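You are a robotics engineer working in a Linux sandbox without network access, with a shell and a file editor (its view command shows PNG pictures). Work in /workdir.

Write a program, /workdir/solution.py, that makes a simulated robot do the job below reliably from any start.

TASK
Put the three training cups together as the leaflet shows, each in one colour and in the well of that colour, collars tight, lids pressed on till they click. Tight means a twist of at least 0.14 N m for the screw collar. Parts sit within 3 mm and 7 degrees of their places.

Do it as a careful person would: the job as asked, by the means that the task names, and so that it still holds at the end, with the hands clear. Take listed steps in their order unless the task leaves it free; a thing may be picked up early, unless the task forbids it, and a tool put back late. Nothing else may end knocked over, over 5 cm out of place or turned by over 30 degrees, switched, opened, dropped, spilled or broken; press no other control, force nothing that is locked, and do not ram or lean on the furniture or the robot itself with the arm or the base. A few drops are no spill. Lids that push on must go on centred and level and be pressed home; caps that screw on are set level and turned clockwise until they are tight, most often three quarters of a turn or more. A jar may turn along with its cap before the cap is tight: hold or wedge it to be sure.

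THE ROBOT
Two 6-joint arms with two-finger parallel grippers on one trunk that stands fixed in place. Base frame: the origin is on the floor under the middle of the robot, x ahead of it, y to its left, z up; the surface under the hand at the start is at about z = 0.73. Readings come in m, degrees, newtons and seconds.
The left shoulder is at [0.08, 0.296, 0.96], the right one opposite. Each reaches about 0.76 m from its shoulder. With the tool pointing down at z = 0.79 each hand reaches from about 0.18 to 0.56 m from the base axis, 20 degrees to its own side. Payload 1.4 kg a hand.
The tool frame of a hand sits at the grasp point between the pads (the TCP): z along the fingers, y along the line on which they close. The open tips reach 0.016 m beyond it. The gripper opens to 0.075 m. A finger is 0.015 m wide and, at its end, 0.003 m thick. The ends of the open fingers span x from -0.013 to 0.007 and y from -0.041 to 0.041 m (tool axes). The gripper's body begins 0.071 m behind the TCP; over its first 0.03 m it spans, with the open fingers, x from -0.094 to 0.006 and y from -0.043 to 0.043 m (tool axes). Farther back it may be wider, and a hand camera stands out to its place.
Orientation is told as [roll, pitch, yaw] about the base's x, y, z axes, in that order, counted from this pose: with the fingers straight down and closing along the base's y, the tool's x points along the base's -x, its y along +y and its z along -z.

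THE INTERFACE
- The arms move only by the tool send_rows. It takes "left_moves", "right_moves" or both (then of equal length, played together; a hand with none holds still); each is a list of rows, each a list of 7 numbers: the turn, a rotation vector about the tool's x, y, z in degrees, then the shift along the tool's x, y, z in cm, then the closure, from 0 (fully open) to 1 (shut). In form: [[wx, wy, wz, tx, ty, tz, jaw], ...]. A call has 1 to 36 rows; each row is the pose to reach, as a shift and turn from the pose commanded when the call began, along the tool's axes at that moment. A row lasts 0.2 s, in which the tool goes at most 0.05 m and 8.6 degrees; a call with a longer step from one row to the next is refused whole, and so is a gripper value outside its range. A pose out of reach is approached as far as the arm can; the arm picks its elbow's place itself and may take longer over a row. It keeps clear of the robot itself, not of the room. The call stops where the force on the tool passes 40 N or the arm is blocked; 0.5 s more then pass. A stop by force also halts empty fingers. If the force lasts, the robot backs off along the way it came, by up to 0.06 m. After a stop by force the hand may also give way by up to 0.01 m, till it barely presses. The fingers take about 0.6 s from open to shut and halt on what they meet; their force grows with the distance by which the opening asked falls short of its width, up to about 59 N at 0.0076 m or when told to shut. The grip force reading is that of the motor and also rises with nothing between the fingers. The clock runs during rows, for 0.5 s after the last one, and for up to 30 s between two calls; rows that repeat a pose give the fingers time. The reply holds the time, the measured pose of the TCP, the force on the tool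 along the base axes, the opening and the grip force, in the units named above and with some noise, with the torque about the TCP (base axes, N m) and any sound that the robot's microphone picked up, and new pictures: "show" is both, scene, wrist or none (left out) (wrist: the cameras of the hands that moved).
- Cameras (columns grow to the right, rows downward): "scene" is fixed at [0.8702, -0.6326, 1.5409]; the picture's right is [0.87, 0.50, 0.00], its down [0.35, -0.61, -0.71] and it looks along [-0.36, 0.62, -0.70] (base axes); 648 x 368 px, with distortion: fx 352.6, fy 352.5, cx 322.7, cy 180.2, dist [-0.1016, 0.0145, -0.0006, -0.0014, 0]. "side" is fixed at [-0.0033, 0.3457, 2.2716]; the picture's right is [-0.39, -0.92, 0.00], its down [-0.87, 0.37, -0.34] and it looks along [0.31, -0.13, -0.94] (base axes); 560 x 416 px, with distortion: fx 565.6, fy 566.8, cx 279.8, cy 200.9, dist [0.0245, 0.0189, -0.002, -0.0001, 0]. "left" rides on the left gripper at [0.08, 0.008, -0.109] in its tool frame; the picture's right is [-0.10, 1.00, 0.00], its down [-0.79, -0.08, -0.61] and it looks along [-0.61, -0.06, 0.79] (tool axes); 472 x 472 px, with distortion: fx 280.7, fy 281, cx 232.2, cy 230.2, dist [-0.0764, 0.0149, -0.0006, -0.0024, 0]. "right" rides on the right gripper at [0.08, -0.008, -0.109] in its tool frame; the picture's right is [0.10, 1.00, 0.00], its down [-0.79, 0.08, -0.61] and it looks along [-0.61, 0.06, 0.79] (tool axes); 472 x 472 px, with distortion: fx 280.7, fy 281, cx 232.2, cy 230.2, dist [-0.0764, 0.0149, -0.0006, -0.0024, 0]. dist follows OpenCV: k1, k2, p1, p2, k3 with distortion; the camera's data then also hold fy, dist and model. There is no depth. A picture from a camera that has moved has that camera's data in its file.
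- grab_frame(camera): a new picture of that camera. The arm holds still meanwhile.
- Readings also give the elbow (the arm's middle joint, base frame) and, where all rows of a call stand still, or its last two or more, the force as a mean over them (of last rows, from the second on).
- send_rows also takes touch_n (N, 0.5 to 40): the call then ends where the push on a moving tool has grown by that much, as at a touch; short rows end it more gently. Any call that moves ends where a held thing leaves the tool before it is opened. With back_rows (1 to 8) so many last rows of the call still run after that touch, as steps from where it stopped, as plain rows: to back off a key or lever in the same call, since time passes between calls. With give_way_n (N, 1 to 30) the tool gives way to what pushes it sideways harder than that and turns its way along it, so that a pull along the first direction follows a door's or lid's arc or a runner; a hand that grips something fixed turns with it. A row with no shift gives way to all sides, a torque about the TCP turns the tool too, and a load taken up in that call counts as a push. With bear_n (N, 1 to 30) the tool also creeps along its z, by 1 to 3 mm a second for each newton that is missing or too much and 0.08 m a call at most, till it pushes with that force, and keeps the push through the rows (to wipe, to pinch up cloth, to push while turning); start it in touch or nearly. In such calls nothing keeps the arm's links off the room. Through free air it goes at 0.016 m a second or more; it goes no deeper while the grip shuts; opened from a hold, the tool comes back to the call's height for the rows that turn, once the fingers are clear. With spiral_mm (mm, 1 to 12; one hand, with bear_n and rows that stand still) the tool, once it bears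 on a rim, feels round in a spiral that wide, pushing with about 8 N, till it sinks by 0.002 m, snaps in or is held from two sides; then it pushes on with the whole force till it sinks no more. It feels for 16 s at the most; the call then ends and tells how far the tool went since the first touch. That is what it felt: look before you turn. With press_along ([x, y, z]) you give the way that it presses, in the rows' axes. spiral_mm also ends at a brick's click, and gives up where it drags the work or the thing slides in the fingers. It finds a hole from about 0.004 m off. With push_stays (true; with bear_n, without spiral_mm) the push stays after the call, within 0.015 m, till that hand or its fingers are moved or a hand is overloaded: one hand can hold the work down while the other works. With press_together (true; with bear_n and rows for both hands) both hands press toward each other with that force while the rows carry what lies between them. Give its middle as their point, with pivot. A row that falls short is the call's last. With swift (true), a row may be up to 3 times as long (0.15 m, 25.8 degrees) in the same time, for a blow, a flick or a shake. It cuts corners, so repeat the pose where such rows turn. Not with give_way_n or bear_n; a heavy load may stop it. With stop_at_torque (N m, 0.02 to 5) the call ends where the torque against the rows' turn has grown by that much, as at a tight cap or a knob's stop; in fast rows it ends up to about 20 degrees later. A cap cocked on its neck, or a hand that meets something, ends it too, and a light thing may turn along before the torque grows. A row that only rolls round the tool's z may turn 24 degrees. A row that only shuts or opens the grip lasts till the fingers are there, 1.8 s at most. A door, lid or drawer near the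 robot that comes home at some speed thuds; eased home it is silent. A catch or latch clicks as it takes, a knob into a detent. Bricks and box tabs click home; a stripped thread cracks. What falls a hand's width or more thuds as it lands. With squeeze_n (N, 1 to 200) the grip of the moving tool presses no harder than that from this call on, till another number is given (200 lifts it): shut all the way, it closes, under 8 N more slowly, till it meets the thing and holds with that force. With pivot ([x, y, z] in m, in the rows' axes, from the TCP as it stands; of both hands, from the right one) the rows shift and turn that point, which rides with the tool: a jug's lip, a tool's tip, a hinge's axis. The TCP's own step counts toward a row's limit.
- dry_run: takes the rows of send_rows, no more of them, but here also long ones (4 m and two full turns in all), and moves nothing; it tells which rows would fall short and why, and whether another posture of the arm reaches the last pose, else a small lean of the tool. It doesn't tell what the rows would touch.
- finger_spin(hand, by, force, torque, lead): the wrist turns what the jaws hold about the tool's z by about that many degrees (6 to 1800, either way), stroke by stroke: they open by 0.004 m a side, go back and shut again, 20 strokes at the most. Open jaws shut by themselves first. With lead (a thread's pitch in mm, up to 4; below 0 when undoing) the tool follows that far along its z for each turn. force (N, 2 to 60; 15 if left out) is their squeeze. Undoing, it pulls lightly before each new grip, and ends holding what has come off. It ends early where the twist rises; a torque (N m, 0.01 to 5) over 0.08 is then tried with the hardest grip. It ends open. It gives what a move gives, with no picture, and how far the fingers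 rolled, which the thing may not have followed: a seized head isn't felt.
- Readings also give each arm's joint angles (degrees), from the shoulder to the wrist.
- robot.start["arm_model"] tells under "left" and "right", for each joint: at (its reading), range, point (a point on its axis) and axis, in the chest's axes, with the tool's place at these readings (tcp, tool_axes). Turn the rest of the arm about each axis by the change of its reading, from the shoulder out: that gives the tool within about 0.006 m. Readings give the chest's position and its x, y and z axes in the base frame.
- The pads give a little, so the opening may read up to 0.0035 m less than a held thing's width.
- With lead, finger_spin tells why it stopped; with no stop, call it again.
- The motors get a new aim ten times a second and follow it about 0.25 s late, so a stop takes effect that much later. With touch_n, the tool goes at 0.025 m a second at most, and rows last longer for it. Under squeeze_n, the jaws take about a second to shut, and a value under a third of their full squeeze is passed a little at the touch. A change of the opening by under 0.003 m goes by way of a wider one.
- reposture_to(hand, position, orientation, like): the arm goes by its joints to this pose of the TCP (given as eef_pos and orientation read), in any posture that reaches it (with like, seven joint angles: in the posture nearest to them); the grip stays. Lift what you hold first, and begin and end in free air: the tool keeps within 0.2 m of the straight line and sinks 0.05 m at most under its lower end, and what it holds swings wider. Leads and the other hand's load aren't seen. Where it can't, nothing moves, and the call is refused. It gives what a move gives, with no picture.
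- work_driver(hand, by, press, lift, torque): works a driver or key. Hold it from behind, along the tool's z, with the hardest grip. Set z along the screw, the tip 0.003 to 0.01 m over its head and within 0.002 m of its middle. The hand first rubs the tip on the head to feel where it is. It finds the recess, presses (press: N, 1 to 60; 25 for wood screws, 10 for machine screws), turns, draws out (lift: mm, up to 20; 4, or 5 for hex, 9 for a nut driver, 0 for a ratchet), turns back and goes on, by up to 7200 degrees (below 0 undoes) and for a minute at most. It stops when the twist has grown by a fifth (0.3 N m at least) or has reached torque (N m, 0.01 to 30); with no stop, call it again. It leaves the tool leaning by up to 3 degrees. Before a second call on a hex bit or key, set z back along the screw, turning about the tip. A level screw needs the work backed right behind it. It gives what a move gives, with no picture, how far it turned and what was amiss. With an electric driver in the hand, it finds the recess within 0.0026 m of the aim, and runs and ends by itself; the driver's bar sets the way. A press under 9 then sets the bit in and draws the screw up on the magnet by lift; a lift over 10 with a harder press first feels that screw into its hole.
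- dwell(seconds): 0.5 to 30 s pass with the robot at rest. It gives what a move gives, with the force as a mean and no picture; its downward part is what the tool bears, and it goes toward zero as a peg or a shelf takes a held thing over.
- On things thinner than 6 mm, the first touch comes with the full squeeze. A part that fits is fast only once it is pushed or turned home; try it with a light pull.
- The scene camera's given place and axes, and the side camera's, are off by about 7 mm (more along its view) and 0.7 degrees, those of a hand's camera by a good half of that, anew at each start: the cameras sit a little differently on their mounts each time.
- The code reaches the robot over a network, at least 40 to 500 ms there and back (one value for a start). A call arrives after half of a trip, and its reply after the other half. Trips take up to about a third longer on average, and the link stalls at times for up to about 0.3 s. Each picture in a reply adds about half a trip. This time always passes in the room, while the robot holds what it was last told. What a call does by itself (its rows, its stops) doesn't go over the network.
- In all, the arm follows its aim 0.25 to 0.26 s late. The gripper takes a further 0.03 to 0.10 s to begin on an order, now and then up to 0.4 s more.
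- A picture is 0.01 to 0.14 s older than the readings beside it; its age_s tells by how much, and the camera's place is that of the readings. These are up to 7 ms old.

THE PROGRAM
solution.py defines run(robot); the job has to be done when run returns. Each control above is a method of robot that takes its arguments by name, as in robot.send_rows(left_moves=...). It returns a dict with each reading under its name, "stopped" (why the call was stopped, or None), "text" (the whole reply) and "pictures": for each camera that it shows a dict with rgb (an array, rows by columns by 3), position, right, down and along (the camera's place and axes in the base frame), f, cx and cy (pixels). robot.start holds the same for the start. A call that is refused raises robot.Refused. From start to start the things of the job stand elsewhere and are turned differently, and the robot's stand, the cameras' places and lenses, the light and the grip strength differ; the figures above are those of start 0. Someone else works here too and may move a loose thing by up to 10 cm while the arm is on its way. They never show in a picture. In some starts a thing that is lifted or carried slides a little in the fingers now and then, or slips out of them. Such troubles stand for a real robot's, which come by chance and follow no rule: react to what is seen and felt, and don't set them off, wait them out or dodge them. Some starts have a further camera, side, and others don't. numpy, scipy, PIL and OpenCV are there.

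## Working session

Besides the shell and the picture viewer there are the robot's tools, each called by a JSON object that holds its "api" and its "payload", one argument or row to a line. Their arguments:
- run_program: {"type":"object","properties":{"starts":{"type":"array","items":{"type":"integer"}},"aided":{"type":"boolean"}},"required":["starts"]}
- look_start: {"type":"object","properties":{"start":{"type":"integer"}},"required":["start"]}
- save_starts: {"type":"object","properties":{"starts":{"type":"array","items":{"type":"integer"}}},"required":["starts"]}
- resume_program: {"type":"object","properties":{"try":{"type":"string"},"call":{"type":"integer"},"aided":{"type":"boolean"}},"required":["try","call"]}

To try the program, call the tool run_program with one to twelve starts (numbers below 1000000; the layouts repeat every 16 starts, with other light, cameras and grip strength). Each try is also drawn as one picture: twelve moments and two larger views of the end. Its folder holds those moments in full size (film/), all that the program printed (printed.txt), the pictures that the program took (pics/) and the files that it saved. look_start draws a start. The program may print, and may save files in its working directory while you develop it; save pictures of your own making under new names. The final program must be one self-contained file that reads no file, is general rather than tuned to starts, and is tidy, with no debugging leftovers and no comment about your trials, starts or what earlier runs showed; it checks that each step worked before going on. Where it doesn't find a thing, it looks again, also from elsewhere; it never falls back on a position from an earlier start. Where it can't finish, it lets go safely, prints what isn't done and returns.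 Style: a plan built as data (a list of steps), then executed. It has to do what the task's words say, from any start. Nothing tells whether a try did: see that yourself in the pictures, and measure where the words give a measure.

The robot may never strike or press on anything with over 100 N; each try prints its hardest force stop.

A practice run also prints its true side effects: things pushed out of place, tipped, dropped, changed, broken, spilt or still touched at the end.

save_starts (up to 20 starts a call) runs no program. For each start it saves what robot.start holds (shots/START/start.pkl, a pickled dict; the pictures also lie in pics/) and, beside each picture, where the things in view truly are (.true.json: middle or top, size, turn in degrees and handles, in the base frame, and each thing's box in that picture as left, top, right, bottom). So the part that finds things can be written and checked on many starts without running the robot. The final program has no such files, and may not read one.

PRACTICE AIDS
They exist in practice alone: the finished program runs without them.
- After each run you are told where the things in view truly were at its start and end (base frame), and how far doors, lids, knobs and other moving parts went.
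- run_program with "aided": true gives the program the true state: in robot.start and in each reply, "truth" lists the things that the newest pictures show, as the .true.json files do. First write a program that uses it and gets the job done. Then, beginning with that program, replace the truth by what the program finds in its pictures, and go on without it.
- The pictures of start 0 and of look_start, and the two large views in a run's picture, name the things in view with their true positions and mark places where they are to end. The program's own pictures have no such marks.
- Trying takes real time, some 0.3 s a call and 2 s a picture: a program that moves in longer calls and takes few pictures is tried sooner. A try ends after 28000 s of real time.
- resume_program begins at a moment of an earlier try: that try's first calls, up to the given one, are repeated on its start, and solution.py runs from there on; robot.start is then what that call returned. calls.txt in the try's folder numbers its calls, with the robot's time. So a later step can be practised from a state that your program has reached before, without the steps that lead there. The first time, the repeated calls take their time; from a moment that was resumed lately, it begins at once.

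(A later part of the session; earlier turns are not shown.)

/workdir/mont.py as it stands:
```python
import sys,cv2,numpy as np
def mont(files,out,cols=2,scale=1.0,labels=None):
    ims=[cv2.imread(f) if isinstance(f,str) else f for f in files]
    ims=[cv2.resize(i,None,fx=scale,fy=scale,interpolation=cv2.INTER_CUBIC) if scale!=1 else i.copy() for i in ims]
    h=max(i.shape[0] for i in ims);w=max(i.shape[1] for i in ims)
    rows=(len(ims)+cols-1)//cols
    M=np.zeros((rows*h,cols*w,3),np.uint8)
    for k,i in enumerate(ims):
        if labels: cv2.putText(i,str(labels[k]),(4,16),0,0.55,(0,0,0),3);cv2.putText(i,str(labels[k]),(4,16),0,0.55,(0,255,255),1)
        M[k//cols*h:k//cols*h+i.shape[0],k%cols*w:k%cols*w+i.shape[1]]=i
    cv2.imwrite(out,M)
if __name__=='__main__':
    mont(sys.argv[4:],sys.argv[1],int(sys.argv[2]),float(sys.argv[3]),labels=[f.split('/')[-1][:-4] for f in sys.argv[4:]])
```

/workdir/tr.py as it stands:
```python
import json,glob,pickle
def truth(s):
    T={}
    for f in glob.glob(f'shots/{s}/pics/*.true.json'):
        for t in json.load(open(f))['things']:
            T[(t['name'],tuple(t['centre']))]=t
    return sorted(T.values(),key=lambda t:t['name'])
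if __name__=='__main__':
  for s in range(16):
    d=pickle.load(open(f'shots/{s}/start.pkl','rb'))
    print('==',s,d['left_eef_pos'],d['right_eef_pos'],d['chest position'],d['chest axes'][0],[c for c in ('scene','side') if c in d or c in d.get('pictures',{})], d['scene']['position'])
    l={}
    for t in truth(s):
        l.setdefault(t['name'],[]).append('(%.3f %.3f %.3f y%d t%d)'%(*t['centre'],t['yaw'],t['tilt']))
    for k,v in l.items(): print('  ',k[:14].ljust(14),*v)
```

```bash
cd /workdir; sed -i "s/d\['scene'\]\['position'\]/d['pictures']['scene']['position']/" tr.py; python3 tr.py; python3 mont.py v/a.png 2 1.6 runs/002_start3/pics/000_{scene,side,left,right}.png
```

```text
== 0 [0.3197, 0.232, 1.013] [0.2985, -0.4017, 0.9621] [0.0, 0.0, 0.9599] [1.0, -0.0004, 0.0] ['scene', 'side'] [ 0.8702 -0.6326  1.5409]
   cup holder     (0.455 0.040 0.754 y-90 t0)
   cup lid        (0.595 -0.383 0.758 y44 t0) (0.558 -0.097 0.758 y89 t0) (0.515 -0.182 0.758 y-132 t0)
   drinking spout (0.367 -0.252 0.749 y122 t0) (0.346 -0.110 0.749 y-109 t0) (0.379 -0.382 0.754 y-5 t25)
   handle ring    (0.656 -0.068 0.764 y-144 t7) (0.578 0.271 0.770 y-17 t0) (0.342 0.166 0.759 y-153 t0)
   screw collar   (0.688 -0.251 0.750 y-44 t18) (0.685 -0.344 0.751 y-126 t20) (0.484 -0.358 0.753 y65 t0)
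   training cup   (0.405 0.454 0.790 y-77 t0) (0.343 0.296 0.779 y71 t0) (0.532 0.405 0.790 y134 t0)
== 1 [0.3143, 0.1033, 0.9651] [0.2945, -0.1569, 1.0294] [-0.0, -0.0001, 0.9599] [1.0, -0.0004, 0.0] ['scene', 'side'] [ 0.8407 -0.7781  1.476 ]
   cup holder     (0.455 -0.010 0.754 y-90 t0)
   cup lid        (0.630 -0.226 0.758 y-67 t0) (0.425 -0.461 0.753 y-90 t15) (0.350 -0.297 0.747 y108 t0)
   drinking spout (0.343 -0.125 0.749 y169 t0) (0.656 -0.147 0.760 y121 t0) (0.480 -0.203 0.760 y-140 t0)
   handle ring    (0.590 0.176 0.770 y-114 t0) (0.600 0.080 0.771 y-90 t0) (0.651 -0.036 0.770 y-19 t0)
   screw collar   (0.515 -0.430 0.753 y9 t0) (0.612 -0.470 0.742 y-19 t0) (0.432 -0.310 0.753 y-117 t0)
   training cup   (0.493 0.282 0.790 y-143 t0) (0.318 0.346 0.756 y-90 t90) (0.593 0.275 0.790 y-137 t0)
== 2 [0.3356, 0.2077, 0.9662] [0.2951, -0.4097, 0.9636] [-0.0002, 0.0001, 0.9601] [1.0, 0.0, 0.0] ['scene', 'side'] [ 0.7417 -0.6332  1.6653]
   cup holder     (0.455 0.040 0.754 y-90 t0)
   cup lid        (0.696 -0.359 0.753 y-53 t15) (0.350 -0.271 0.747 y-20 t0) (0.552 -0.263 0.758 y93 t0)
   drinking spout (0.474 -0.263 0.760 y121 t0) (0.464 -0.423 0.749 y-101 t0) (0.664 -0.276 0.760 y-131 t0)
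   handle ring    (0.683 -0.169 0.764 y74 t7) (0.591 0.216 0.770 y104 t0) (0.600 0.040 0.771 y-90 t0)
   screw collar   (0.357 -0.082 0.742 y150 t0) (0.382 -0.380 0.749 y-135 t15) (0.556 -0.424 0.742 y96 t0)
   training cup   (0.541 0.331 0.790 y-64 t0) (0.360 0.141 0.779 y-175 t0) (0.446 0.459 0.790 y115 t0)
== 3 [0.3304, 0.2145, 0.9649] [0.2742, -0.4464, 0.9647] [-0.0, 0.0, 0.96] [1.0, -0.0004, 0.0] ['scene', 'side'] [ 0.4504 -0.7487  1.6674]
   cup holder     (0.455 -0.010 0.754 y-90 t0)
   cup lid        (0.637 -0.400 0.758 y-147 t0) (0.523 -0.476 0.747 y43 t0) (0.631 -0.305 0.758 y-142 t0)
   drinking spout (0.371 -0.313 0.749 y56 t0) (0.375 -0.105 0.751 y-171 t8) (0.344 -0.227 0.749 y-63 t0)
   handle ring    (0.600 -0.100 0.771 y-90 t0) (0.612 0.164 0.770 y-105 t0) (0.600 -0.010 0.771 y-90 t0)
   screw collar   (0.520 -0.206 0.753 y57 t0) (0.551 -0.382 0.753 y91 t0) (0.695 -0.195 0.749 y-173 t15)
   training cup   (0.319 0.412 0.756 y-86 t90) (0.336 0.209 0.756 y97 t90) (0.580 0.329 0.790 y133 t0)
== 4 [0.2801, 0.1813, 1.0011] [0.2774, -0.4462, 0.9644] [0.0, 0.0002, 0.9597] [1.0, -0.0004, 0.0] ['scene', 'side'] [ 0.8047 -0.3898  1.8279]
   cup holder     (0.455 0.040 0.754 y-90 t0)
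   cup lid        (0.365 -0.213 0.747 y38 t0) (0.474 -0.339 0.758 y-55 t0) (0.653 -0.141 0.758 y41 t0)
   drinking spout (0.588 -0.404 0.755 y-9 t30) (0.591 -0.289 0.760 y77 t0) (0.660 -0.364 0.760 y160 t0)
   handle ring    (0.600 -0.050 0.771 y-90 t0) (0.590 0.193 0.770 y-70 t0) (0.677 0.068 0.748 y-108 t70)
   screw collar   (0.503 -0.425 0.742 y33 t0) (0.530 -0.184 0.753 y-88 t0) (0.348 -0.034 0.742 y150 t0)
   training cup   (0.598 0.347 0.790 y-174 t0) (0.509 0.408 0.790 y-79 t0) (0.340 0.232 0.779 y58 t0)
== 5 [0.3073, 0.1284, 1.0031] [0.2596, -0.4701, 0.9943] [0.0002, -0.0001, 0.9602] [1.0, -0.0004, 0.0] ['scene', 'side'] [ 0.6573 -0.7975  1.627 ]
   cup holder     (0.455 -0.060 0.754 y-90 t0)
   cup lid        (0.416 -0.506 0.754 y6 t17) (0.684 -0.264 0.756 y-123 t24) (0.608 -0.521 0.747 y177 t0)
   drinking spout (0.352 -0.027 0.749 y-104 t0) (0.343 -0.429 0.749 y-4 t0) (0.616 -0.341 0.760 y-52 t0)
   handle ring    (0.484 -0.343 0.770 y121 t0) (0.600 0.030 0.771 y-90 t0) (0.600 -0.060 0.771 y-90 t0)
   screw collar   (0.352 -0.325 0.742 y-99 t0) (0.335 -0.156 0.742 y-170 t0) (0.520 -0.524 0.742 y66 t0)
   training cup   (0.329 0.191 0.756 y91 t90) (0.594 0.114 0.790 y150 t0) (0.519 0.265 0.790 y-90 t0)
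== 6 [0.3057, 0.1315, 0.966] [0.2492, -0.4767, 0.9643] [0.0001, 0.0002, 0.96] [1.0, -0.0004, 0.0] ['scene', 'side'] [0.7791 0.5544 1.8077]
   cup holder     (0.455 -0.060 0.754 y-90 t0)
   cup lid        (0.661 -0.261 0.758 y115 t0) (0.605 -0.344 0.758 y-88 t0) (0.509 -0.515 0.747 y150 t0)
   drinking spout (0.362 -0.028 0.749 y1 t0) (0.695 -0.151 0.751 y-147 t8) (0.594 -0.509 0.754 y-76 t23)
   handle ring    (0.363 -0.242 0.759 y6 t0) (0.653 0.091 0.764 y-39 t7) (0.600 -0.060 0.771 y-90 t0)
   screw collar   (0.356 -0.431 0.742 y110 t0) (0.687 -0.393 0.750 y134 t18) (0.546 -0.248 0.753 y-177 t0)
   training cup   (0.347 0.139 0.779 y-91 t0) (0.549 0.290 0.790 y-3 t0) (0.526 0.196 0.790 y-127 t0)
== 7 [0.329, 0.221, 0.9659] [0.2961, -0.4107, 0.962] [0.0002, -0.0001, 0.96] [1.0, -0.0004, 0.0] ['scene', 'side'] [ 0.5331 -0.6011  1.7579]
   cup holder     (0.455 0.040 0.754 y-90 t0)
   cup lid        (0.607 -0.235 0.758 y-11 t0) (0.696 -0.191 0.753 y96 t15) (0.696 -0.293 0.753 y161 t15)
   drinking spout (0.346 -0.299 0.749 y-167 t0) (0.358 -0.224 0.749 y-168 t0) (0.527 -0.153 0.760 y-154 t0)
   handle ring    (0.639 -0.108 0.764 y-90 t7) (0.436 0.287 0.752 y64 t59) (0.649 0.071 0.770 y-168 t0)
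   screw collar   (0.355 -0.075 0.742 y-104 t0) (0.502 -0.232 0.753 y-74 t0) (0.456 -0.425 0.742 y141 t0)
   training cup   (0.604 0.308 0.790 y-16 t0) (0.545 0.226 0.790 y86 t0) (0.495 0.465 0.790 y74 t0)
== 8 [0.3501, 0.1821, 0.9663] [0.2857, -0.4263, 0.964] [0.0, -0.0, 0.9601] [1.0, -0.0004, 0.0] ['scene', 'side'] [0.7861 0.6483 1.8102]
   cup holder     (0.455 0.040 0.754 y-90 t0)
   cup lid        (0.588 -0.409 0.754 y84 t16) (0.489 -0.155 0.758 y169 t0) (0.576 -0.192 0.758 y-65 t0)
   drinking spout (0.361 0.040 0.749 y-98 t0) (0.573 -0.330 0.760 y49 t0) (0.377 -0.325 0.754 y-100 t24)
   handle ring    (0.600 -0.050 0.771 y-90 t0) (0.656 0.230 0.770 y3 t0) (0.600 0.040 0.771 y-90 t0)
   screw collar   (0.427 -0.412 0.748 y106 t14) (0.699 -0.271 0.748 y93 t13) (0.669 -0.155 0.753 y126 t0)
   training cup   (0.328 0.413 0.756 y-99 t90) (0.509 0.240 0.790 y-102 t0) (0.556 0.365 0.790 y-136 t0)
== 9 [0.3114, 0.2416, 0.9947] [0.3016, -0.3929, 0.9621] [0.0002, 0.0001, 0.9599] [1.0, -0.0004, 0.0] ['scene', 'side'] [ 0.8042 -0.5969  2.0976]
   cup holder     (0.455 0.140 0.754 y-90 t0)
   cup lid        (0.535 -0.159 0.758 y99 t0) (0.653 -0.106 0.758 y114 t0) (0.348 -0.169 0.747 y-170 t0)
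   drinking spout (0.434 -0.151 0.760 y-69 t0) (0.365 -0.034 0.749 y71 t0) (0.644 -0.246 0.760 y-149 t0)
   handle ring    (0.658 0.042 0.764 y139 t7) (0.645 0.298 0.752 y152 t59) (0.341 0.230 0.759 y171 t0)
   screw collar   (0.521 -0.316 0.748 y145 t13) (0.400 -0.266 0.753 y-116 t0) (0.515 -0.075 0.753 y180 t0)
   training cup   (0.539 0.527 0.790 y-161 t0) (0.366 0.412 0.779 y32 t0) (0.537 0.340 0.790 y-70 t0)
== 10 [0.2798, 0.1837, 1.0279] [0.2845, -0.4268, 0.9615] [0.0, -0.0001, 0.9601] [1.0, -0.0004, 0.0] ['scene', 'side'] [ 0.1316 -0.5284  1.7514]
   cup holder     (0.505 0.140 0.754 y-90 t0)
   cup lid        (0.528 -0.316 0.747 y68 t0) (0.410 -0.211 0.747 y-58 t0) (0.668 -0.224 0.758 y-81 t0)
   drinking spout (0.409 -0.004 0.749 y-19 t0) (0.605 -0.103 0.760 y-162 t0) (0.400 -0.098 0.749 y-77 t0)
   handle ring    (0.656 -0.020 0.756 y80 t65) (0.610 0.453 0.770 y123 t0) (0.592 0.155 0.756 y-162 t65)
   screw collar   (0.561 -0.216 0.753 y126 t0) (0.610 -0.311 0.749 y-148 t15) (0.507 -0.067 0.753 y143 t0)
   training cup   (0.681 0.273 0.790 y173 t0) (0.387 0.182 0.779 y-55 t0) (0.403 0.322 0.779 y67 t0)
== 11 [0.3172, 0.2363, 0.9653] [0.2925, -0.413, 0.9645] [0.0, 0.0, 0.96] [1.0, -0.0004, 0.0] ['scene', 'side'] [ 0.5918 -1.0548  1.6761]
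   cup holder     (0.455 0.090 0.754 y-90 t0)
   cup lid        (0.685 -0.241 0.756 y-92 t23) (0.376 -0.190 0.754 y-127 t16) (0.519 -0.185 0.758 y-29 t0)
   drinking spout (0.519 -0.360 0.751 y170 t8) (0.620 -0.367 0.749 y62 t0) (0.350 -0.300 0.749 y63 t0)
   handle ring    (0.600 0.000 0.771 y-90 t0) (0.600 0.180 0.771 y-90 t0) (0.600 0.090 0.771 y-90 t0)
   screw collar   (0.499 -0.273 0.753 y-79 t0) (0.687 -0.128 0.750 y72 t18) (0.353 -0.094 0.742 y128 t0)
   training cup   (0.570 0.272 0.790 y5 t0) (0.531 0.470 0.790 y-127 t0) (0.487 0.308 0.790 y-33 t0)
== 12 [0.313, 0.2422, 0.9654] [0.2939, -0.4169, 0.9643] [0.0001, 0.0, 0.9601] [1.0, -0.0004, 0.0] ['scene', 'side'] [ 0.7933 -0.7337  1.5195]
   cup holder     (0.455 0.040 0.754 y-90 t0)
   cup lid        (0.548 -0.261 0.758 y86 t0) (0.372 0.051 0.753 y93 t15) (0.420 -0.426 0.747 y-16 t0)
   drinking spout (0.693 -0.010 0.754 y151 t23) (0.692 -0.335 0.754 y132 t25) (0.338 -0.161 0.749 y-60 t0)
   handle ring    (0.645 -0.138 0.770 y-18 t0) (0.600 0.300 0.770 y-84 t0) (0.676 0.140 0.764 y-17 t7)
   screw collar   (0.553 -0.425 0.742 y109 t0) (0.532 -0.174 0.753 y167 t0) (0.429 -0.204 0.753 y24 t0)
   training cup   (0.580 0.212 0.790 y69 t0) (0.337 0.345 0.779 y-93 t0) (0.509 0.411 0.790 y179 t0)
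== 13 [0.3454, 0.3068, 0.9659] [0.2966, -0.4084, 0.9621] [0.0001, -0.0, 0.9599] [1.0, 0.0, 0.0] ['scene', 'side'] [ 0.8757 -0.4858  1.7103]
   cup holder     (0.455 0.040 0.754 y-90 t0)
   cup lid        (0.608 -0.411 0.753 y32 t15) (0.698 -0.132 0.753 y-107 t14) (0.492 -0.347 0.758 y-174 t0)
   drinking spout (0.560 -0.329 0.760 y-151 t0) (0.445 -0.207 0.760 y176 t0) (0.340 -0.158 0.749 y-8 t0)
   handle ring    (0.599 -0.143 0.770 y-14 t0) (0.604 0.288 0.770 y-100 t0) (0.574 0.068 0.756 y-71 t65)
   screw collar   (0.515 -0.253 0.753 y180 t0) (0.362 -0.335 0.742 y82 t0) (0.681 -0.308 0.752 y-82 t24)
   training cup   (0.475 0.284 0.790 y135 t0) (0.351 0.389 0.779 y-2 t0) (0.498 0.436 0.790 y-29 t0)
== 14 [0.3129, 0.2424, 1.0141] [0.303, -0.3865, 0.9627] [0.0001, 0.0001, 0.9601] [1.0, -0.0004, 0.0] ['scene', 'side'] [ 0.5896 -0.6585  1.6269]
   cup holder     (0.505 0.090 0.754 y-90 t0)
   cup lid        (0.434 -0.363 0.747 y53 t0) (0.403 0.040 0.747 y82 t0) (0.614 -0.351 0.755 y-85 t22)
   drinking spout (0.509 -0.325 0.760 y-2 t0) (0.452 -0.196 0.760 y-99 t0) (0.724 -0.304 0.760 y138 t0)
   handle ring    (0.701 -0.019 0.764 y-39 t10) (0.642 0.391 0.770 y98 t0) (0.723 0.222 0.764 y18 t7)
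   screw collar   (0.732 -0.124 0.751 y-158 t22) (0.415 -0.270 0.742 y122 t0) (0.633 -0.140 0.753 y-120 t0)
   training cup   (0.492 0.347 0.790 y-69 t0) (0.406 0.264 0.779 y-27 t0) (0.376 0.425 0.756 y93 t90)
== 15 [0.3103, 0.2464, 0.9647] [0.2956, -0.4053, 0.9626] [-0.0, 0.0, 0.9601] [1.0, -0.0004, 0.0] ['scene', 'side'] [ 0.8985 -0.6615  1.5375]
   cup holder     (0.505 0.090 0.754 y-90 t0)
   cup lid        (0.455 -0.359 0.753 y-26 t15) (0.546 -0.379 0.747 y118 t0) (0.709 -0.193 0.758 y-35 t0)
   drinking spout (0.399 -0.089 0.749 y96 t0) (0.513 -0.174 0.760 y-6 t0) (0.453 -0.154 0.760 y4 t0)
   handle ring    (0.645 -0.075 0.770 y72 t0) (0.618 0.371 0.770 y-154 t0) (0.650 0.090 0.771 y-90 t0)
   screw collar   (0.393 0.031 0.742 y125 t0) (0.585 -0.239 0.753 y150 t0) (0.734 -0.287 0.751 y-142 t21)
   training cup   (0.407 0.455 0.779 y17 t0) (0.404 0.127 0.779 y146 t0) (0.509 0.408 0.790 y-125 t0)
```

View /workdir/v/a.png

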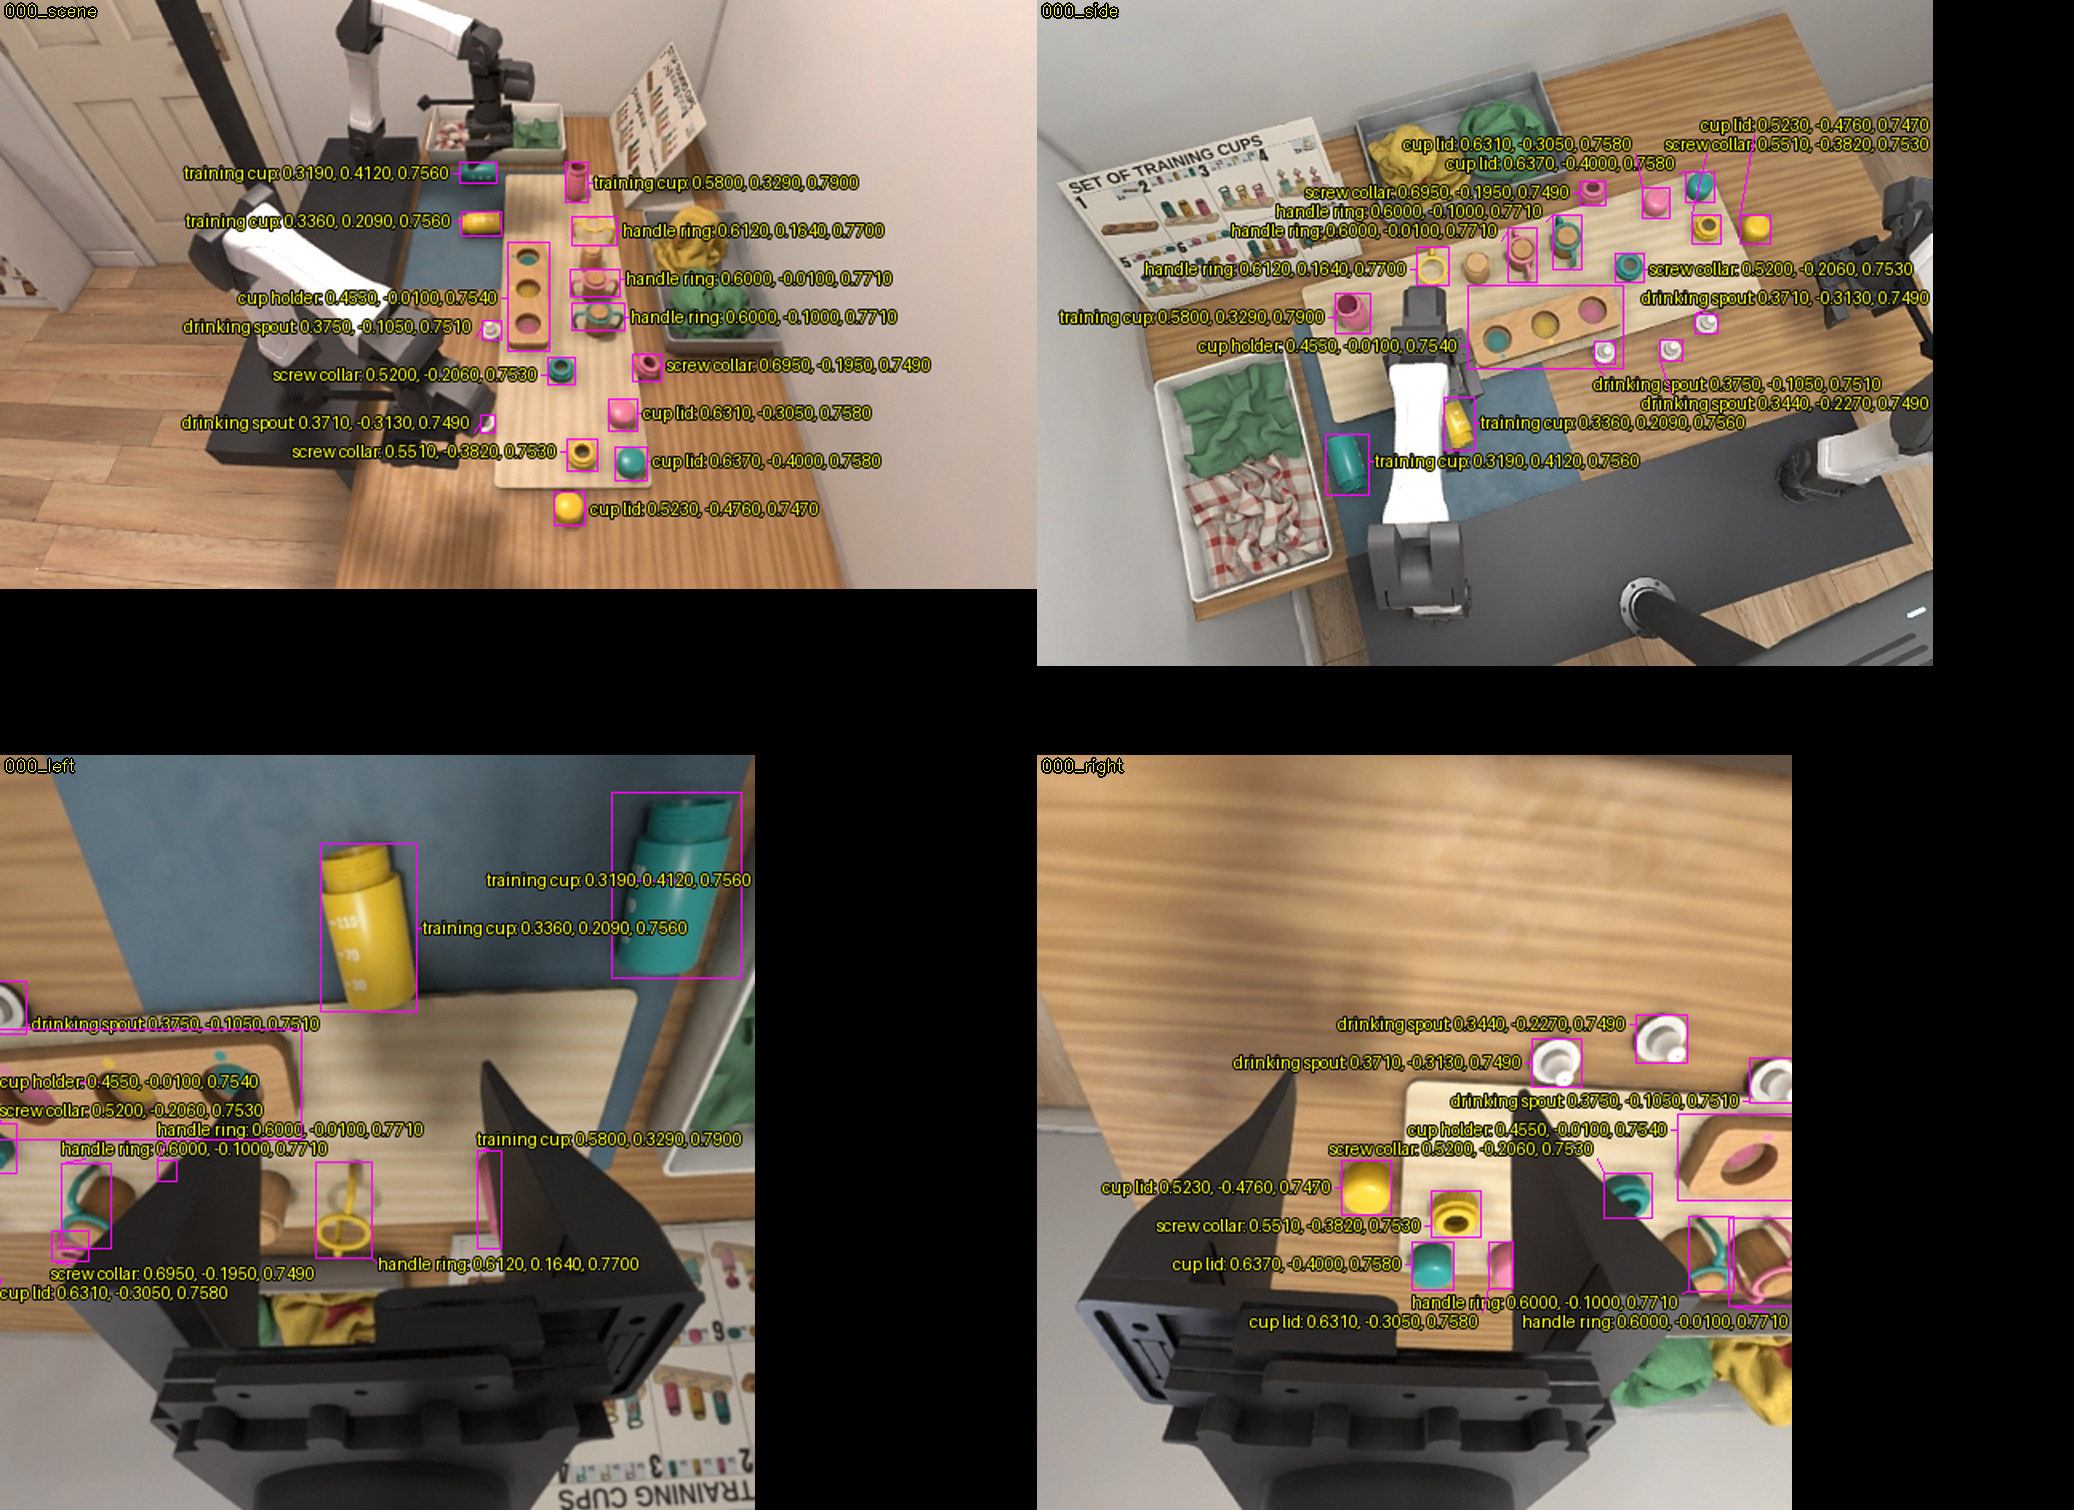

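```bash
cd /workdir
cat > kin0.py <<'E'
import pickle,numpy as np
from scipy.spatial.transform import Rotation as Ro
for s in (0,3):
  d=pickle.load(open(f'shots/{s}/start.pkl','rb'))
  for h in ('left','right'):
    m=d['arm_model'][h]
    at=np.radians(m['at']);P=np.array(m['point']);A=np.array(m['axis'])
    q0=np.radians([0,0,0,90,90,90,0])
    R=np.eye(3);t=np.zeros(3)
    print(s,h)
    for i in range(7):
        if i==2: continue
        print(i,np.round(R@P[i]+t,4),np.round(R@A[i],4))
        r=Ro.from_rotvec(A[i]/np.linalg.norm(A[i])*(q0[i]-at[i])).as_matrix()
        t=t+R@(P[i]-r@P[i]);R=R@r
    print(np.round(R@m['tcp']+t,4));print(np.round(R@np.array(m['tool_axes']).T,4))
E
python3 kin0.py; python3 -c "
from mont import *
ims=[]
for s,b in ((1,(200,0,380,130)),(3,(240,0,420,130)),(11,(220,0,400,130)),(10,(310,238,490,368))):
    im=cv2.imread(f'shots/{s}/pics/000_scene.png')[b[1]:b[3],b[0]:b[2]]
    ims.append((255*(im/255.)**0.6).astype('uint8'))
mont(ims,'v/a.png',2,4)"
```

```text
0 left
0 [ 0.06    0.3    -0.0409] [ 0.  0. -1.]
1 [0.08   0.2999 0.    ] [-0.  1.  0.]
3 [0.0799 0.3    0.264 ] [-0.  1. -0.]
4 [0.325 0.3   0.324] [-0.  1. -0.]
5 [0.3645 0.3    0.25  ] [1.e+00 1.e-04 1.e-04]
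6 [0.325  0.3    0.2147] [-1.e-04 -0.e+00  1.e+00]
[0.281  0.3    0.0837]
[[-1.e+00 -1.e-04  1.e-04]
 [-1.e-04  1.e+00  0.e+00]
 [-1.e-04  0.e+00 -1.e+00]]
0 right
0 [ 0.06   -0.3    -0.0409] [0. 0. 1.]
1 [ 0.0801 -0.3     0.    ] [0. 1. 0.]
3 [ 0.08  -0.3    0.264] [0. 1. 0.]
4 [ 0.325 -0.3    0.324] [ 0.  1. -0.]
5 [ 0.3645 -0.3     0.25  ] [-1.e+00  0.e+00 -1.e-04]
6 [ 0.325  -0.3     0.2147] [ 1.e-04  0.e+00 -1.e+00]
[ 0.281  -0.3     0.0837]
[[-1.e+00 -1.e-04  1.e-04]
 [-1.e-04  1.e+00  0.e+00]
 [-1.e-04  0.e+00 -1.e+00]]
3 left
0 [ 0.06    0.3    -0.0409] [ 0.  0. -1.]
1 [0.08   0.2999 0.    ] [-0.  1.  0.]
3 [0.08   0.2999 0.264 ] [-0.  1.  0.]
4 [0.325  0.3    0.3239] [-0.  1.  0.]
5 [0.3646 0.3    0.25  ] [ 1.e+00  0.e+00 -1.e-04]
6 [0.3251 0.3    0.2146] [1.e-04 1.e-04 1.e+00]
[0.281  0.3    0.0836]
[[-1.e+00 -1.e-04 -1.e-04]
 [-1.e-04  1.e+00 -1.e-04]
 [ 1.e-04 -1.e-04 -1.e+00]]
3 right
0 [ 0.06   -0.3    -0.0409] [0. 0. 1.]
1 [ 0.08   -0.2999  0.    ] [-0.  1.  0.]
3 [ 0.08  -0.3    0.264] [-0.  1.  0.]
4 [ 0.325  -0.2999  0.324 ] [-0.  1. -0.]
5 [ 0.3645 -0.3     0.25  ] [-1. -0. -0.]
6 [ 0.325  -0.3     0.2147] [ 1.e-04  1.e-04 -1.e+00]
[ 0.281  -0.3     0.0837]
[[-1.e+00 -0.e+00  1.e-04]
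 [-1.e-04  1.e+00  1.e-04]
 [-1.e-04  0.e+00 -1.e+00]]
```

View /workdir/v/a.png

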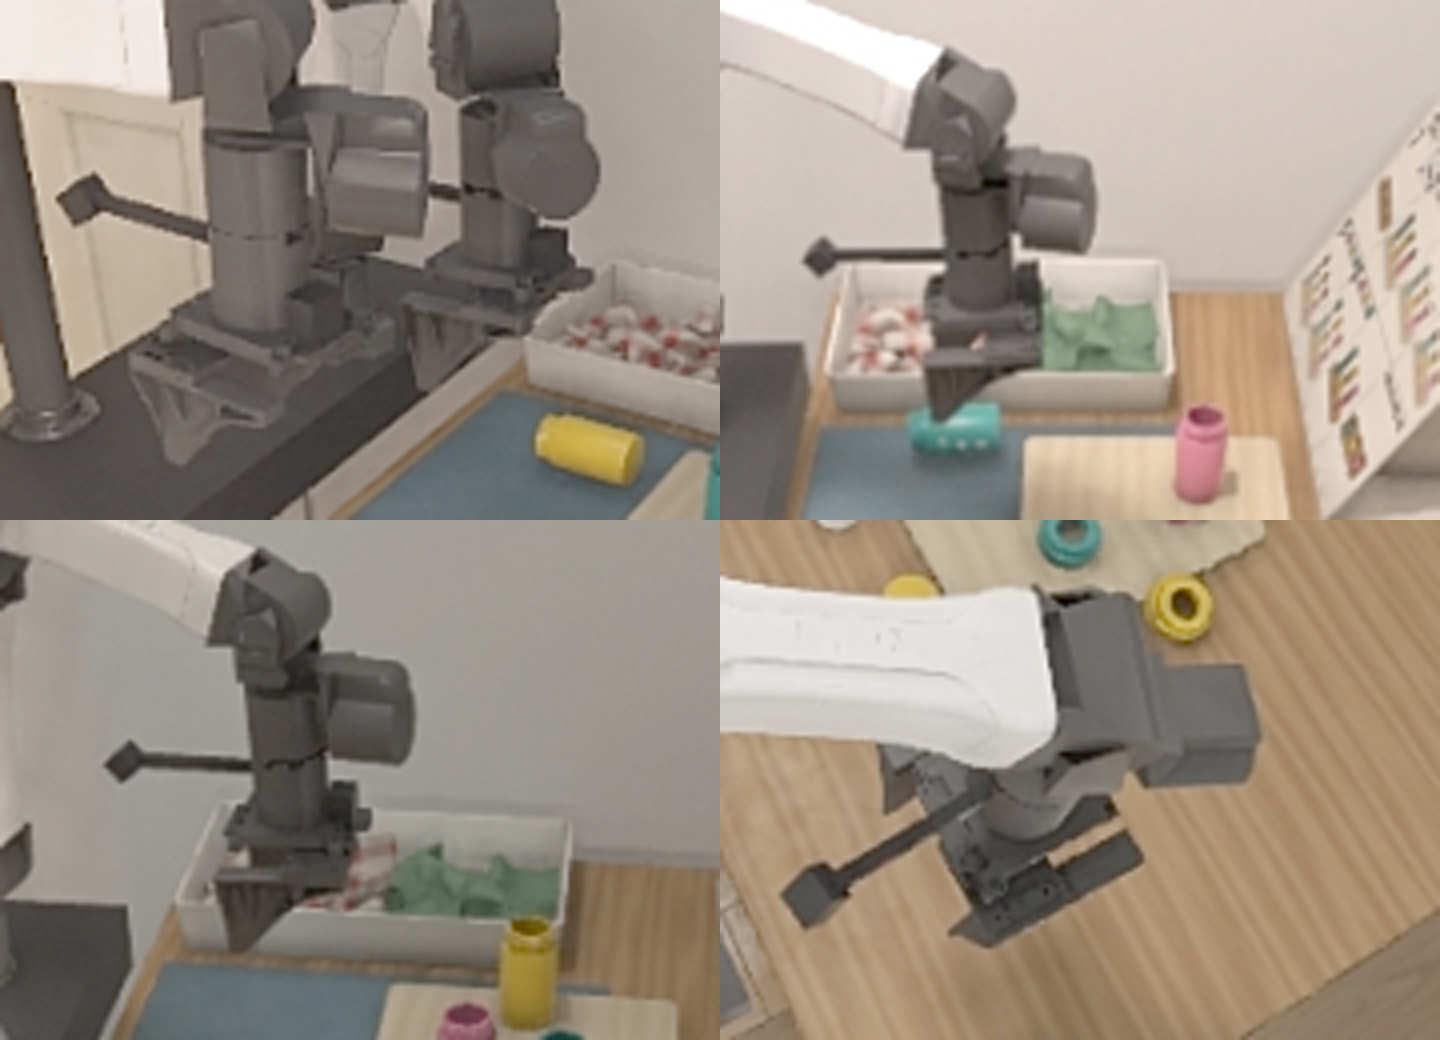

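```bash
cd /workdir; mkdir -p dev; cat > dev/k.py <<'E'
import numpy as np, pickle, math
from scipy.spatial.transform import Rotation as Ro
R0=np.diag([-1.,1,-1])
def rv(v): return Ro.from_rotvec(v).as_matrix()
def vr(R): return Ro.from_matrix(R).as_rotvec()
def Rx(a): c,s=math.cos(a),math.sin(a); return np.array([[1,0,0],[0,c,-s],[0,s,c]])
def Ry(a): c,s=math.cos(a),math.sin(a); return np.array([[c,0,s],[0,1,0],[-s,0,c]])
def Rz(a): c,s=math.cos(a),math.sin(a); return np.array([[c,-s,0],[s,c,0],[0,0,1]])
D=math.pi/180
def T(R,p):
    M=np.eye(4);M[:3,:3]=R;M[:3,3]=p;return M
def inv(M): return T(M[:3,:3].T,-M[:3,:3].T@M[:3,3])
def tool(yaw,pitch,side=0): return Rz(yaw*D)@Ry(-pitch*D)@Rx(side*D)@R0
def readpose(r,h): return T(Ro.from_euler('xyz',r[h+'_orientation'],degrees=True).as_matrix()@R0,r[h+'_eef_pos'])
SG={'left':1,'right':-1}
LIM=np.array([[-148,148],[-88,118],[2,175],[-88,88],[2,178],[-118,118]])
LF=math.hypot(.245,.06);AF=math.atan2(.06,.245)
def fk(h,q,L=(0.074,0.1663,0.044)):
    s=SG[h];q=np.radians(q)
    R=Rz(-s*q[0]);p=np.array([.06,.3*s,.96])+R@[.02,0,0]
    R=R@Ry(q[1]);p=p+R@[0,0,.264]
    R=R@Ry(q[2]-math.pi/2);p=p+R@[.245,0,.06]
    R=R@Ry(q[3]-math.pi/2);p=p+R@[0,0,-L[0]]
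    R=R@Rx(s*(q[4]-math.pi/2))@Rz(s*q[5]);p=p+R@[-L[2],0,-L[1]]
    return T(R@R0,p)
def ik(h,M,L=(0.074,0.1663,0.044)):
    s=SG[h];R=M[:3,:3]@R0
    W=M[:3,3]-R@[-L[2],0,-L[1]]-[.06,.3*s,.96]
    a=math.atan2(W[1],W[0]);Q=Rz(-a)@R
    x=math.asin(-Q[1,2]);ph=math.atan2(Q[0,2],Q[2,2]);z=math.atan2(Q[1,0],Q[1,1])
    r=math.hypot(W[0],W[1])-.02+L[0]*math.sin(ph);u=W[2]+L[0]*math.cos(ph)
    d=math.hypot(r,u);c=(d*d-.264**2-LF**2)/(2*.264*LF)
    e=math.acos(max(-1,min(1,c)))
    q2=math.atan2(r,u)-math.atan2(LF*math.sin(e),.264+LF*math.cos(e))
    q3=e+AF
    q4=ph-q2-q3+math.pi
    return np.degrees([-s*a,q2,q3,q4,s*x+math.pi/2,s*z]),d
def ok(h,M,dmax=.505,m=3):
    q,d=ik(h,M)
    return d<dmax and (q>LIM[:,0]+m).all() and (q<LIM[:,1]-m).all()
E
cat > t1.py <<'E'
import sys;sys.path.insert(0,'dev')
from k import *
for s in range(4):
  d=pickle.load(open(f'shots/{s}/start.pkl','rb'))
  for h in SG:
    q=np.delete(d[h+'_joint angles'],2);M=readpose(d,h)
    print(np.round((fk(h,q)-M)[:3,3]*1000,1),np.round(ik(h,M)[0]-q,2))
print('min pitch for radial distance / z')
for z in (.745,.76,.80,.85,.88,.92,.96):
  row=[]
  for r in np.arange(.2,.78,.04):
    g=[p for p in range(-60,91,1) if ok('left',T(tool(0,p),[.06+r,.3,z]))]
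    row.append('%.2f:%s'%(r,'%d..%d'%(g[0],g[-1]) if g else '-'))
  print(z,*row)
E
python3 t1.py
```

```text
[0.  0.1 0.2] [ 0.02  0.04  0.02 -0.01 -0.01 -0.08]
[0.3 0.1 0.2] [-0.04  0.    0.06 -0.01  0.01  0.06]
[-0.  -0.1 -0.2] [-0.   -0.02 -0.01  0.01  0.03 -0.01]
[0.  0.3 0.2] [-0.05 -0.05  0.1  -0.05  0.01  0.05]
[-0.5 -0.   0. ] [-0.03  0.06 -0.08 -0.03  0.   -0.03]
[-0.  -0.3 -0.4] [ 0.08 -0.06 -0.02  0.05  0.03  0.08]
[-0.4  0.  -0.1] [-0.02 -0.04  0.01 -0.1  -0.02 -0.02]
[ 0.2  0.2 -0.1] [-0.03 -0.1   0.07 -0.06  0.03 -0.03]
min pitch for radial distance / z
0.745 0.20:-60..30 0.24:-52..40 0.28:-44..53 0.32:-36..57 0.36:-28..62 0.40:-20..66 0.44:-9..70 0.48:0..74 0.52:10..79 0.56:19..84 0.60:29..90 0.64:39..90 0.68:50..90 0.72:66..90 0.76:-
0.76 0.20:-59..31 0.24:-51..40 0.28:-43..52 0.32:-35..59 0.36:-27..63 0.40:-20..67 0.44:-9..71 0.48:1..76 0.52:10..80 0.56:20..85 0.60:29..90 0.64:39..90 0.68:50..90 0.72:65..90 0.76:-
0.8 0.20:-56..35 0.24:-47..43 0.28:-39..52 0.32:-32..65 0.36:-25..68 0.40:-17..71 0.44:-8..75 0.48:2..79 0.52:11..83 0.56:21..88 0.60:30..90 0.64:40..90 0.68:50..90 0.72:64..90 0.76:-
0.85 0.20:-48..45 0.24:-40..50 0.28:-33..57 0.32:-26..67 0.36:-20..75 0.40:-13..78 0.44:-6..81 0.48:4..84 0.52:14..87 0.56:23..90 0.60:32..90 0.64:42..90 0.68:52..90 0.72:64..90 0.76:88..90
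0.88 0.20:-42..53 0.24:-35..56 0.28:-28..62 0.32:-22..70 0.36:-16..80 0.40:-10..82 0.44:-3..84 0.48:7..87 0.52:16..90 0.56:25..90 0.60:34..90 0.64:43..90 0.68:53..90 0.72:65..90 0.76:85..90
0.92 0.20:-31..66 0.24:-26..66 0.28:-21..69 0.32:-16..76 0.36:-10..86 0.40:-5..87 0.44:1..89 0.48:10..90 0.52:20..90 0.56:28..90 0.60:37..90 0.64:46..90 0.68:56..90 0.72:67..90 0.76:86..90
0.96 0.20:-19..70 0.24:-16..76 0.28:-12..78 0.32:-8..83 0.36:-4..90 0.40:1..90 0.44:7..90 0.48:15..90 0.52:24..90 0.56:32..90 0.60:41..90 0.64:49..90 0.68:59..90 0.72:70..90 0.76:88..90
```

```bash
cd /workdir; cat > dev/x.py <<'E'
from k import *
import time,os
class Log:
    def __init__(s,robot):
        s.r=robot;s.start=robot.start;s.L=[('start',{},s.strip(robot.start))];s.last=robot.start;s.Refused=robot.Refused
    def strip(s,r): return dict(r)
    def __getattr__(s,n):
        f=getattr(s.r,n)
        def g(**k):
            r=f(**k);s.L.append((n,k,s.strip(r)))
            if 'left_eef_pos' in r: s.last=r
            return r
        return g
    def save(s): pickle.dump(s.L,open('log.pkl','wb'))
class Arm:
    def __init__(s,rb,h):
        s.rb=rb;s.h=h;s.cmd=readpose(rb.start,h);s.jaw=0
    def read(s): return readpose(s.rb.last,s.h)
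    def rows(s,M,v=.03,w=6,jaw=None,hold=0):
        if jaw is not None:s.jaw=jaw
        Dl=inv(s.cmd)@M;r=vr(Dl[:3,:3])/D;t=Dl[:3,3]
        n=max(1,math.ceil(np.linalg.norm(r)/w),math.ceil(np.linalg.norm(t)/v))
        return [[*map(float,r*min(1,i/n)),*map(float,t*100*min(1,i/n)),s.jaw] for i in range(1,n+1+hold)]
    def go(s,M,v=.03,w=6,jaw=None,hold=0,**k):
        r=s.rb.send_rows(**{s.h+'_moves':s.rows(M,v,w,jaw,hold)},**k);s.cmd=M.copy();return r
    def err(s,M=None):
        M=s.cmd if M is None else M;X=s.read()
        return np.round((X-M)[:3,3]*1000,1),np.round(vr(X[:3,:3]@M[:3,:3].T)/D,2),np.round(ik(s.h,X)[0]-ik(s.h,M)[0],2)
E
cat > solution.py <<'E'
import sys,os
sys.path.insert(0,'/workdir/dev')
from x import *
def run(robot):
    print(os.getcwd(),[a for a in dir(robot) if a[0]!='_'])
    rb=Log(robot)
    try:
        L=Arm(rb,'left');R=Arm(rb,'right')
        first=True
        for A,ps in ((L,[(.40,.25,.92,0,0),(.45,.15,.90,-20,10),(.45,.05,.88,-30,15),(.50,.05,.88,-30,30),(.55,.0,.90,-35,35),(.45,.0,.90,-70,20),(.45,.1,.90,20,20),(.55,.25,.90,0,20),(.60,.3,.92,0,35),(.5,.4,.93,10,10),(.40,.35,.92,0,-10),(.32,.28,.90,0,-20),(.32,.17,.86,-20,0),(.3,.3,.96,0,0)]),
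                     (R,[(.38,-.36,.86,0,0),(.46,-.36,.84,0,0),(.56,-.37,.86,0,20),(.64,-.33,.86,0,35),(.64,-.25,.86,10,35),(.6,-.1,.88,20,35),(.5,-.18,.85,10,10),(.45,-.06,.86,30,15),(.45,-.0,.88,70,15),(.45,-.1,.88,-20,15),(.36,-.12,.82,20,0),(.36,-.25,.80,0,-10),(.36,-.25,.78,0,20),(.3,-.3,.96,0,0)])):
            for x,y,z,ya,p in ps:
                M=T(tool(ya,p),[x,y,z])
                r=A.go(M,hold=1,show='wrist')
                if first: print(r['text']);print(r.keys());print(r.get('truth'));first=False
                print(A.h,(x,y,z,ya,p),ok(A.h,M),r['stopped'],*A.err(),r[A.h+'_contact_force'],r[A.h+'_wrist_torque'],r['time_s'])
    finally: rb.save()
E
```

```text
(no output)
```

{"api": "run_program", "payload": {
  "starts": [0],
  "aided": true
}}

```text
start 0: the program ran to its end; ended at 62 s after 28 calls; force stops 0; side effects: none; picture: runs/003_start0/film.png
truly, at the start (base frame, m): training cup middle [0.405, 0.454, 0.79], turned -77.0 degrees; handle ring middle [0.656, -0.068, 0.764], turned -144.0 degrees; drinking spout middle [0.367, -0.252, 0.749], turned 122.0 degrees; training cup middle [0.343, 0.296, 0.779], turned 71.0 degrees; handle ring middle [0.578, 0.271, 0.77], turned -17.0 degrees; drinking spout middle [0.346, -0.11, 0.749], turned -109.0 degrees; training cup middle [0.532, 0.405, 0.79], turned 134.0 degrees; handle ring middle [0.342, 0.166, 0.759], turned -153.0 degrees; drinking spout middle [0.379, -0.382, 0.754], turned -5.0 degrees; screw collar middle [0.688, -0.251, 0.75], turned -44.0 degrees; cup lid middle [0.595, -0.383, 0.758], turned 44.0 degrees; screw collar middle [0.685, -0.344, 0.751], turned -126.0 degrees; cup lid middle [0.558, -0.097, 0.758], turned 89.0 degrees;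 screw collar middle [0.484, -0.358, 0.753], turned 65.0 degrees; cup lid middle [0.515, -0.182, 0.758], turned -132.0 degrees; cup holder middle [0.455, 0.04, 0.754], turned -90.0 degrees
truly, at the end (base frame, m): training cup middle [0.405, 0.454, 0.79], turned -77.0 degrees; handle ring middle [0.656, -0.068, 0.764], turned -144.0 degrees; drinking spout middle [0.367, -0.252, 0.749], turned 122.0 degrees; training cup middle [0.343, 0.296, 0.779], turned 71.0 degrees; handle ring middle [0.578, 0.271, 0.77], turned -17.0 degrees; drinking spout middle [0.346, -0.11, 0.749], turned -109.0 degrees; training cup middle [0.532, 0.405, 0.79], turned 134.0 degrees; handle ring middle [0.342, 0.166, 0.759], turned -153.0 degrees; drinking spout middle [0.379, -0.382, 0.754], turned -5.0 degrees; screw collar middle [0.688, -0.251, 0.75], turned -44.0 degrees; cup lid middle [0.595, -0.383, 0.758], turned 44.0 degrees; screw collar middle [0.685, -0.344, 0.751], turned -126.0 degrees; cup lid middle [0.558, -0.097, 0.758], turned 89.0 degrees; screw collar middle [0.484, -0.358, 0.753], turned 65.0 degrees; cup lid middle [0.515, -0.182, 0.758], turned -132.0 degrees; cup holder middle [0.455, 0.04, 0.754], turned -90.0 degrees
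one [-0.5 -1.  -2.2] [-0.23  0.83 -0.1 ] [-0.08  0.79 -0.41  0.26 -0.57 -0.18] [2.1, -0.4, -0.4] [0.0, -0.01, -0.04] 27.8
left (0.3, 0.3, 0.96, 0, 0) True None [-1.2  1.5 -3.6] [0.2 0.8 0.1] [-0.2   0.56  0.38 -0.14  0.2  -0.1 ] [-0.4, 0.0, 0.4] [0.03, 0.01, -0.02] 30.0
right (0.38, -0.36, 0.86, 0, 0) True None [-3.3 -0.9  1.5] [-0.1  0.2  0. ] [-0.16 -0.58  0.54  0.22  0.13 -0.16] [-2.0, -0.3, -0.1] [0.03, 0.03, -0.03] 32.1
right (0.46, -0.36, 0.84, 0, 0) True None [ 0.3 -1.1  2. ] [-0.2 -0.7 -0. ] [-0.1  -0.78  0.78 -0.72  0.1  -0.1 ] [-2.9, 0.6, 0.0] [0.01, 0.0, 0.06] 33.8
right (0.56, -0.37, 0.86, 0, 20) True None [-2.3  1.3  4.7] [-0.09  0.1   0.27] [ 0.14 -0.77  0.27  0.59  0.06 -0.15] [-3.8, -0.4, -0.3] [-0.02, -0.04, 0.02] 35.7
right (0.64, -0.33, 0.86, 0, 35) True None [-2.4 -0.9  3.9] [0.08 0.2  0.26] [-0.17 -0.64  0.2   0.66 -0.3  -0.31] [-5.5, 0.6, -1.1] [-0.02, 0.01, 0.01] 37.5
right (0.64, -0.25, 0.86, 10, 35) True None [-1.6 -1.5  4.6] [ 0.07 -0.39 -0.6 ] [-0.09 -1.17  1.26 -0.51  0.26  0.44] [-2.9, -0.1, -0.6] [0.0, 0.02, -0.01] 39.2
right (0.6, -0.1, 0.88, 20, 35) True None [-0.7 -1.8 -3.2] [0.04 0.12 0.36] [-0.23 -0.16  0.99 -0.72 -0.4  -0.43] [-0.6, -0.7, -0.4] [-0.01, -0.02, 0.01] 41.5
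right (0.5, -0.18, 0.85, 10, 10) True None [ 0.3  2.2 -4.6] [-0.04  0.2   0.5 ] [ 0.26  0.69 -0.15 -0.34 -0.06 -0.24] [2.0, 0.2, -0.4] [-0.02, -0.02, 0.01] 43.5
right (0.45, -0.06, 0.86, 30, 15) True None [-0.5 -0.8 -3.9] [-0.35  0.61 -0.4 ] [-0.06  0.72 -0.36  0.35  0.06  0.33] [1.7, 1.3, -1.5] [0.01, 0.01, -0.03] 45.6
right (0.45, -0.0, 0.88, 70, 15) True None [ 0.7 -0.8  2.8] [ 0.09 -0.34 -0.58] [-0.07 -0.48  0.25 -0.16  0.25  0.46] [-5.2, -3.3, -1.2] [-0.02, -0.05, -0.02] 48.3
right (0.45, -0.1, 0.88, -20, 15) True None [-0.9  1.6 -4.9] [0.01 0.32 0.77] [ 0.18  0.46  0.38 -0.66 -0.26 -0.57] [1.4, 0.0, -0.7] [0.05, 0.04, 0.04] 52.4
right (0.36, -0.12, 0.82, 20, 0) True None [ 1.6 -0.9  0.3] [-0.28 -0.1  -0.4 ] [-0.15  0.19 -0.39  0.25  0.3   0.25] [0.8, 0.7, 0.3] [-0.02, 0.0, 0.01] 55.1
right (0.36, -0.25, 0.8, 0, -10) True None [ 1.8 -1.2  2. ] [-0.3  -0.7   0.15] [-0.03 -0.54  0.13 -0.24  0.41 -0.11] [-1.4, -0.3, 0.3] [-0.01, 0.02, -0.04] 57.2
right (0.36, -0.25, 0.78, 0, 20) True None [ 0.2 -0.8 -1.6] [0.09 0.7  0.33] [-0.3   0.69 -0.64  0.59 -0.41 -0.53] [1.4, -1.0, -1.9] [-0.01, 0.0, 0.03] 59.3
right (0.3, -0.3, 0.96, 0, 0) True None [-1.2 -1.9 -4.3] [-0.2  0.6 -0.2] [-0.3   0.39  0.68 -0.47  0.2  -0.1 ] [-0.1, 1.5, -0.9] [0.0, -0.03, -0.01] 61.8
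```

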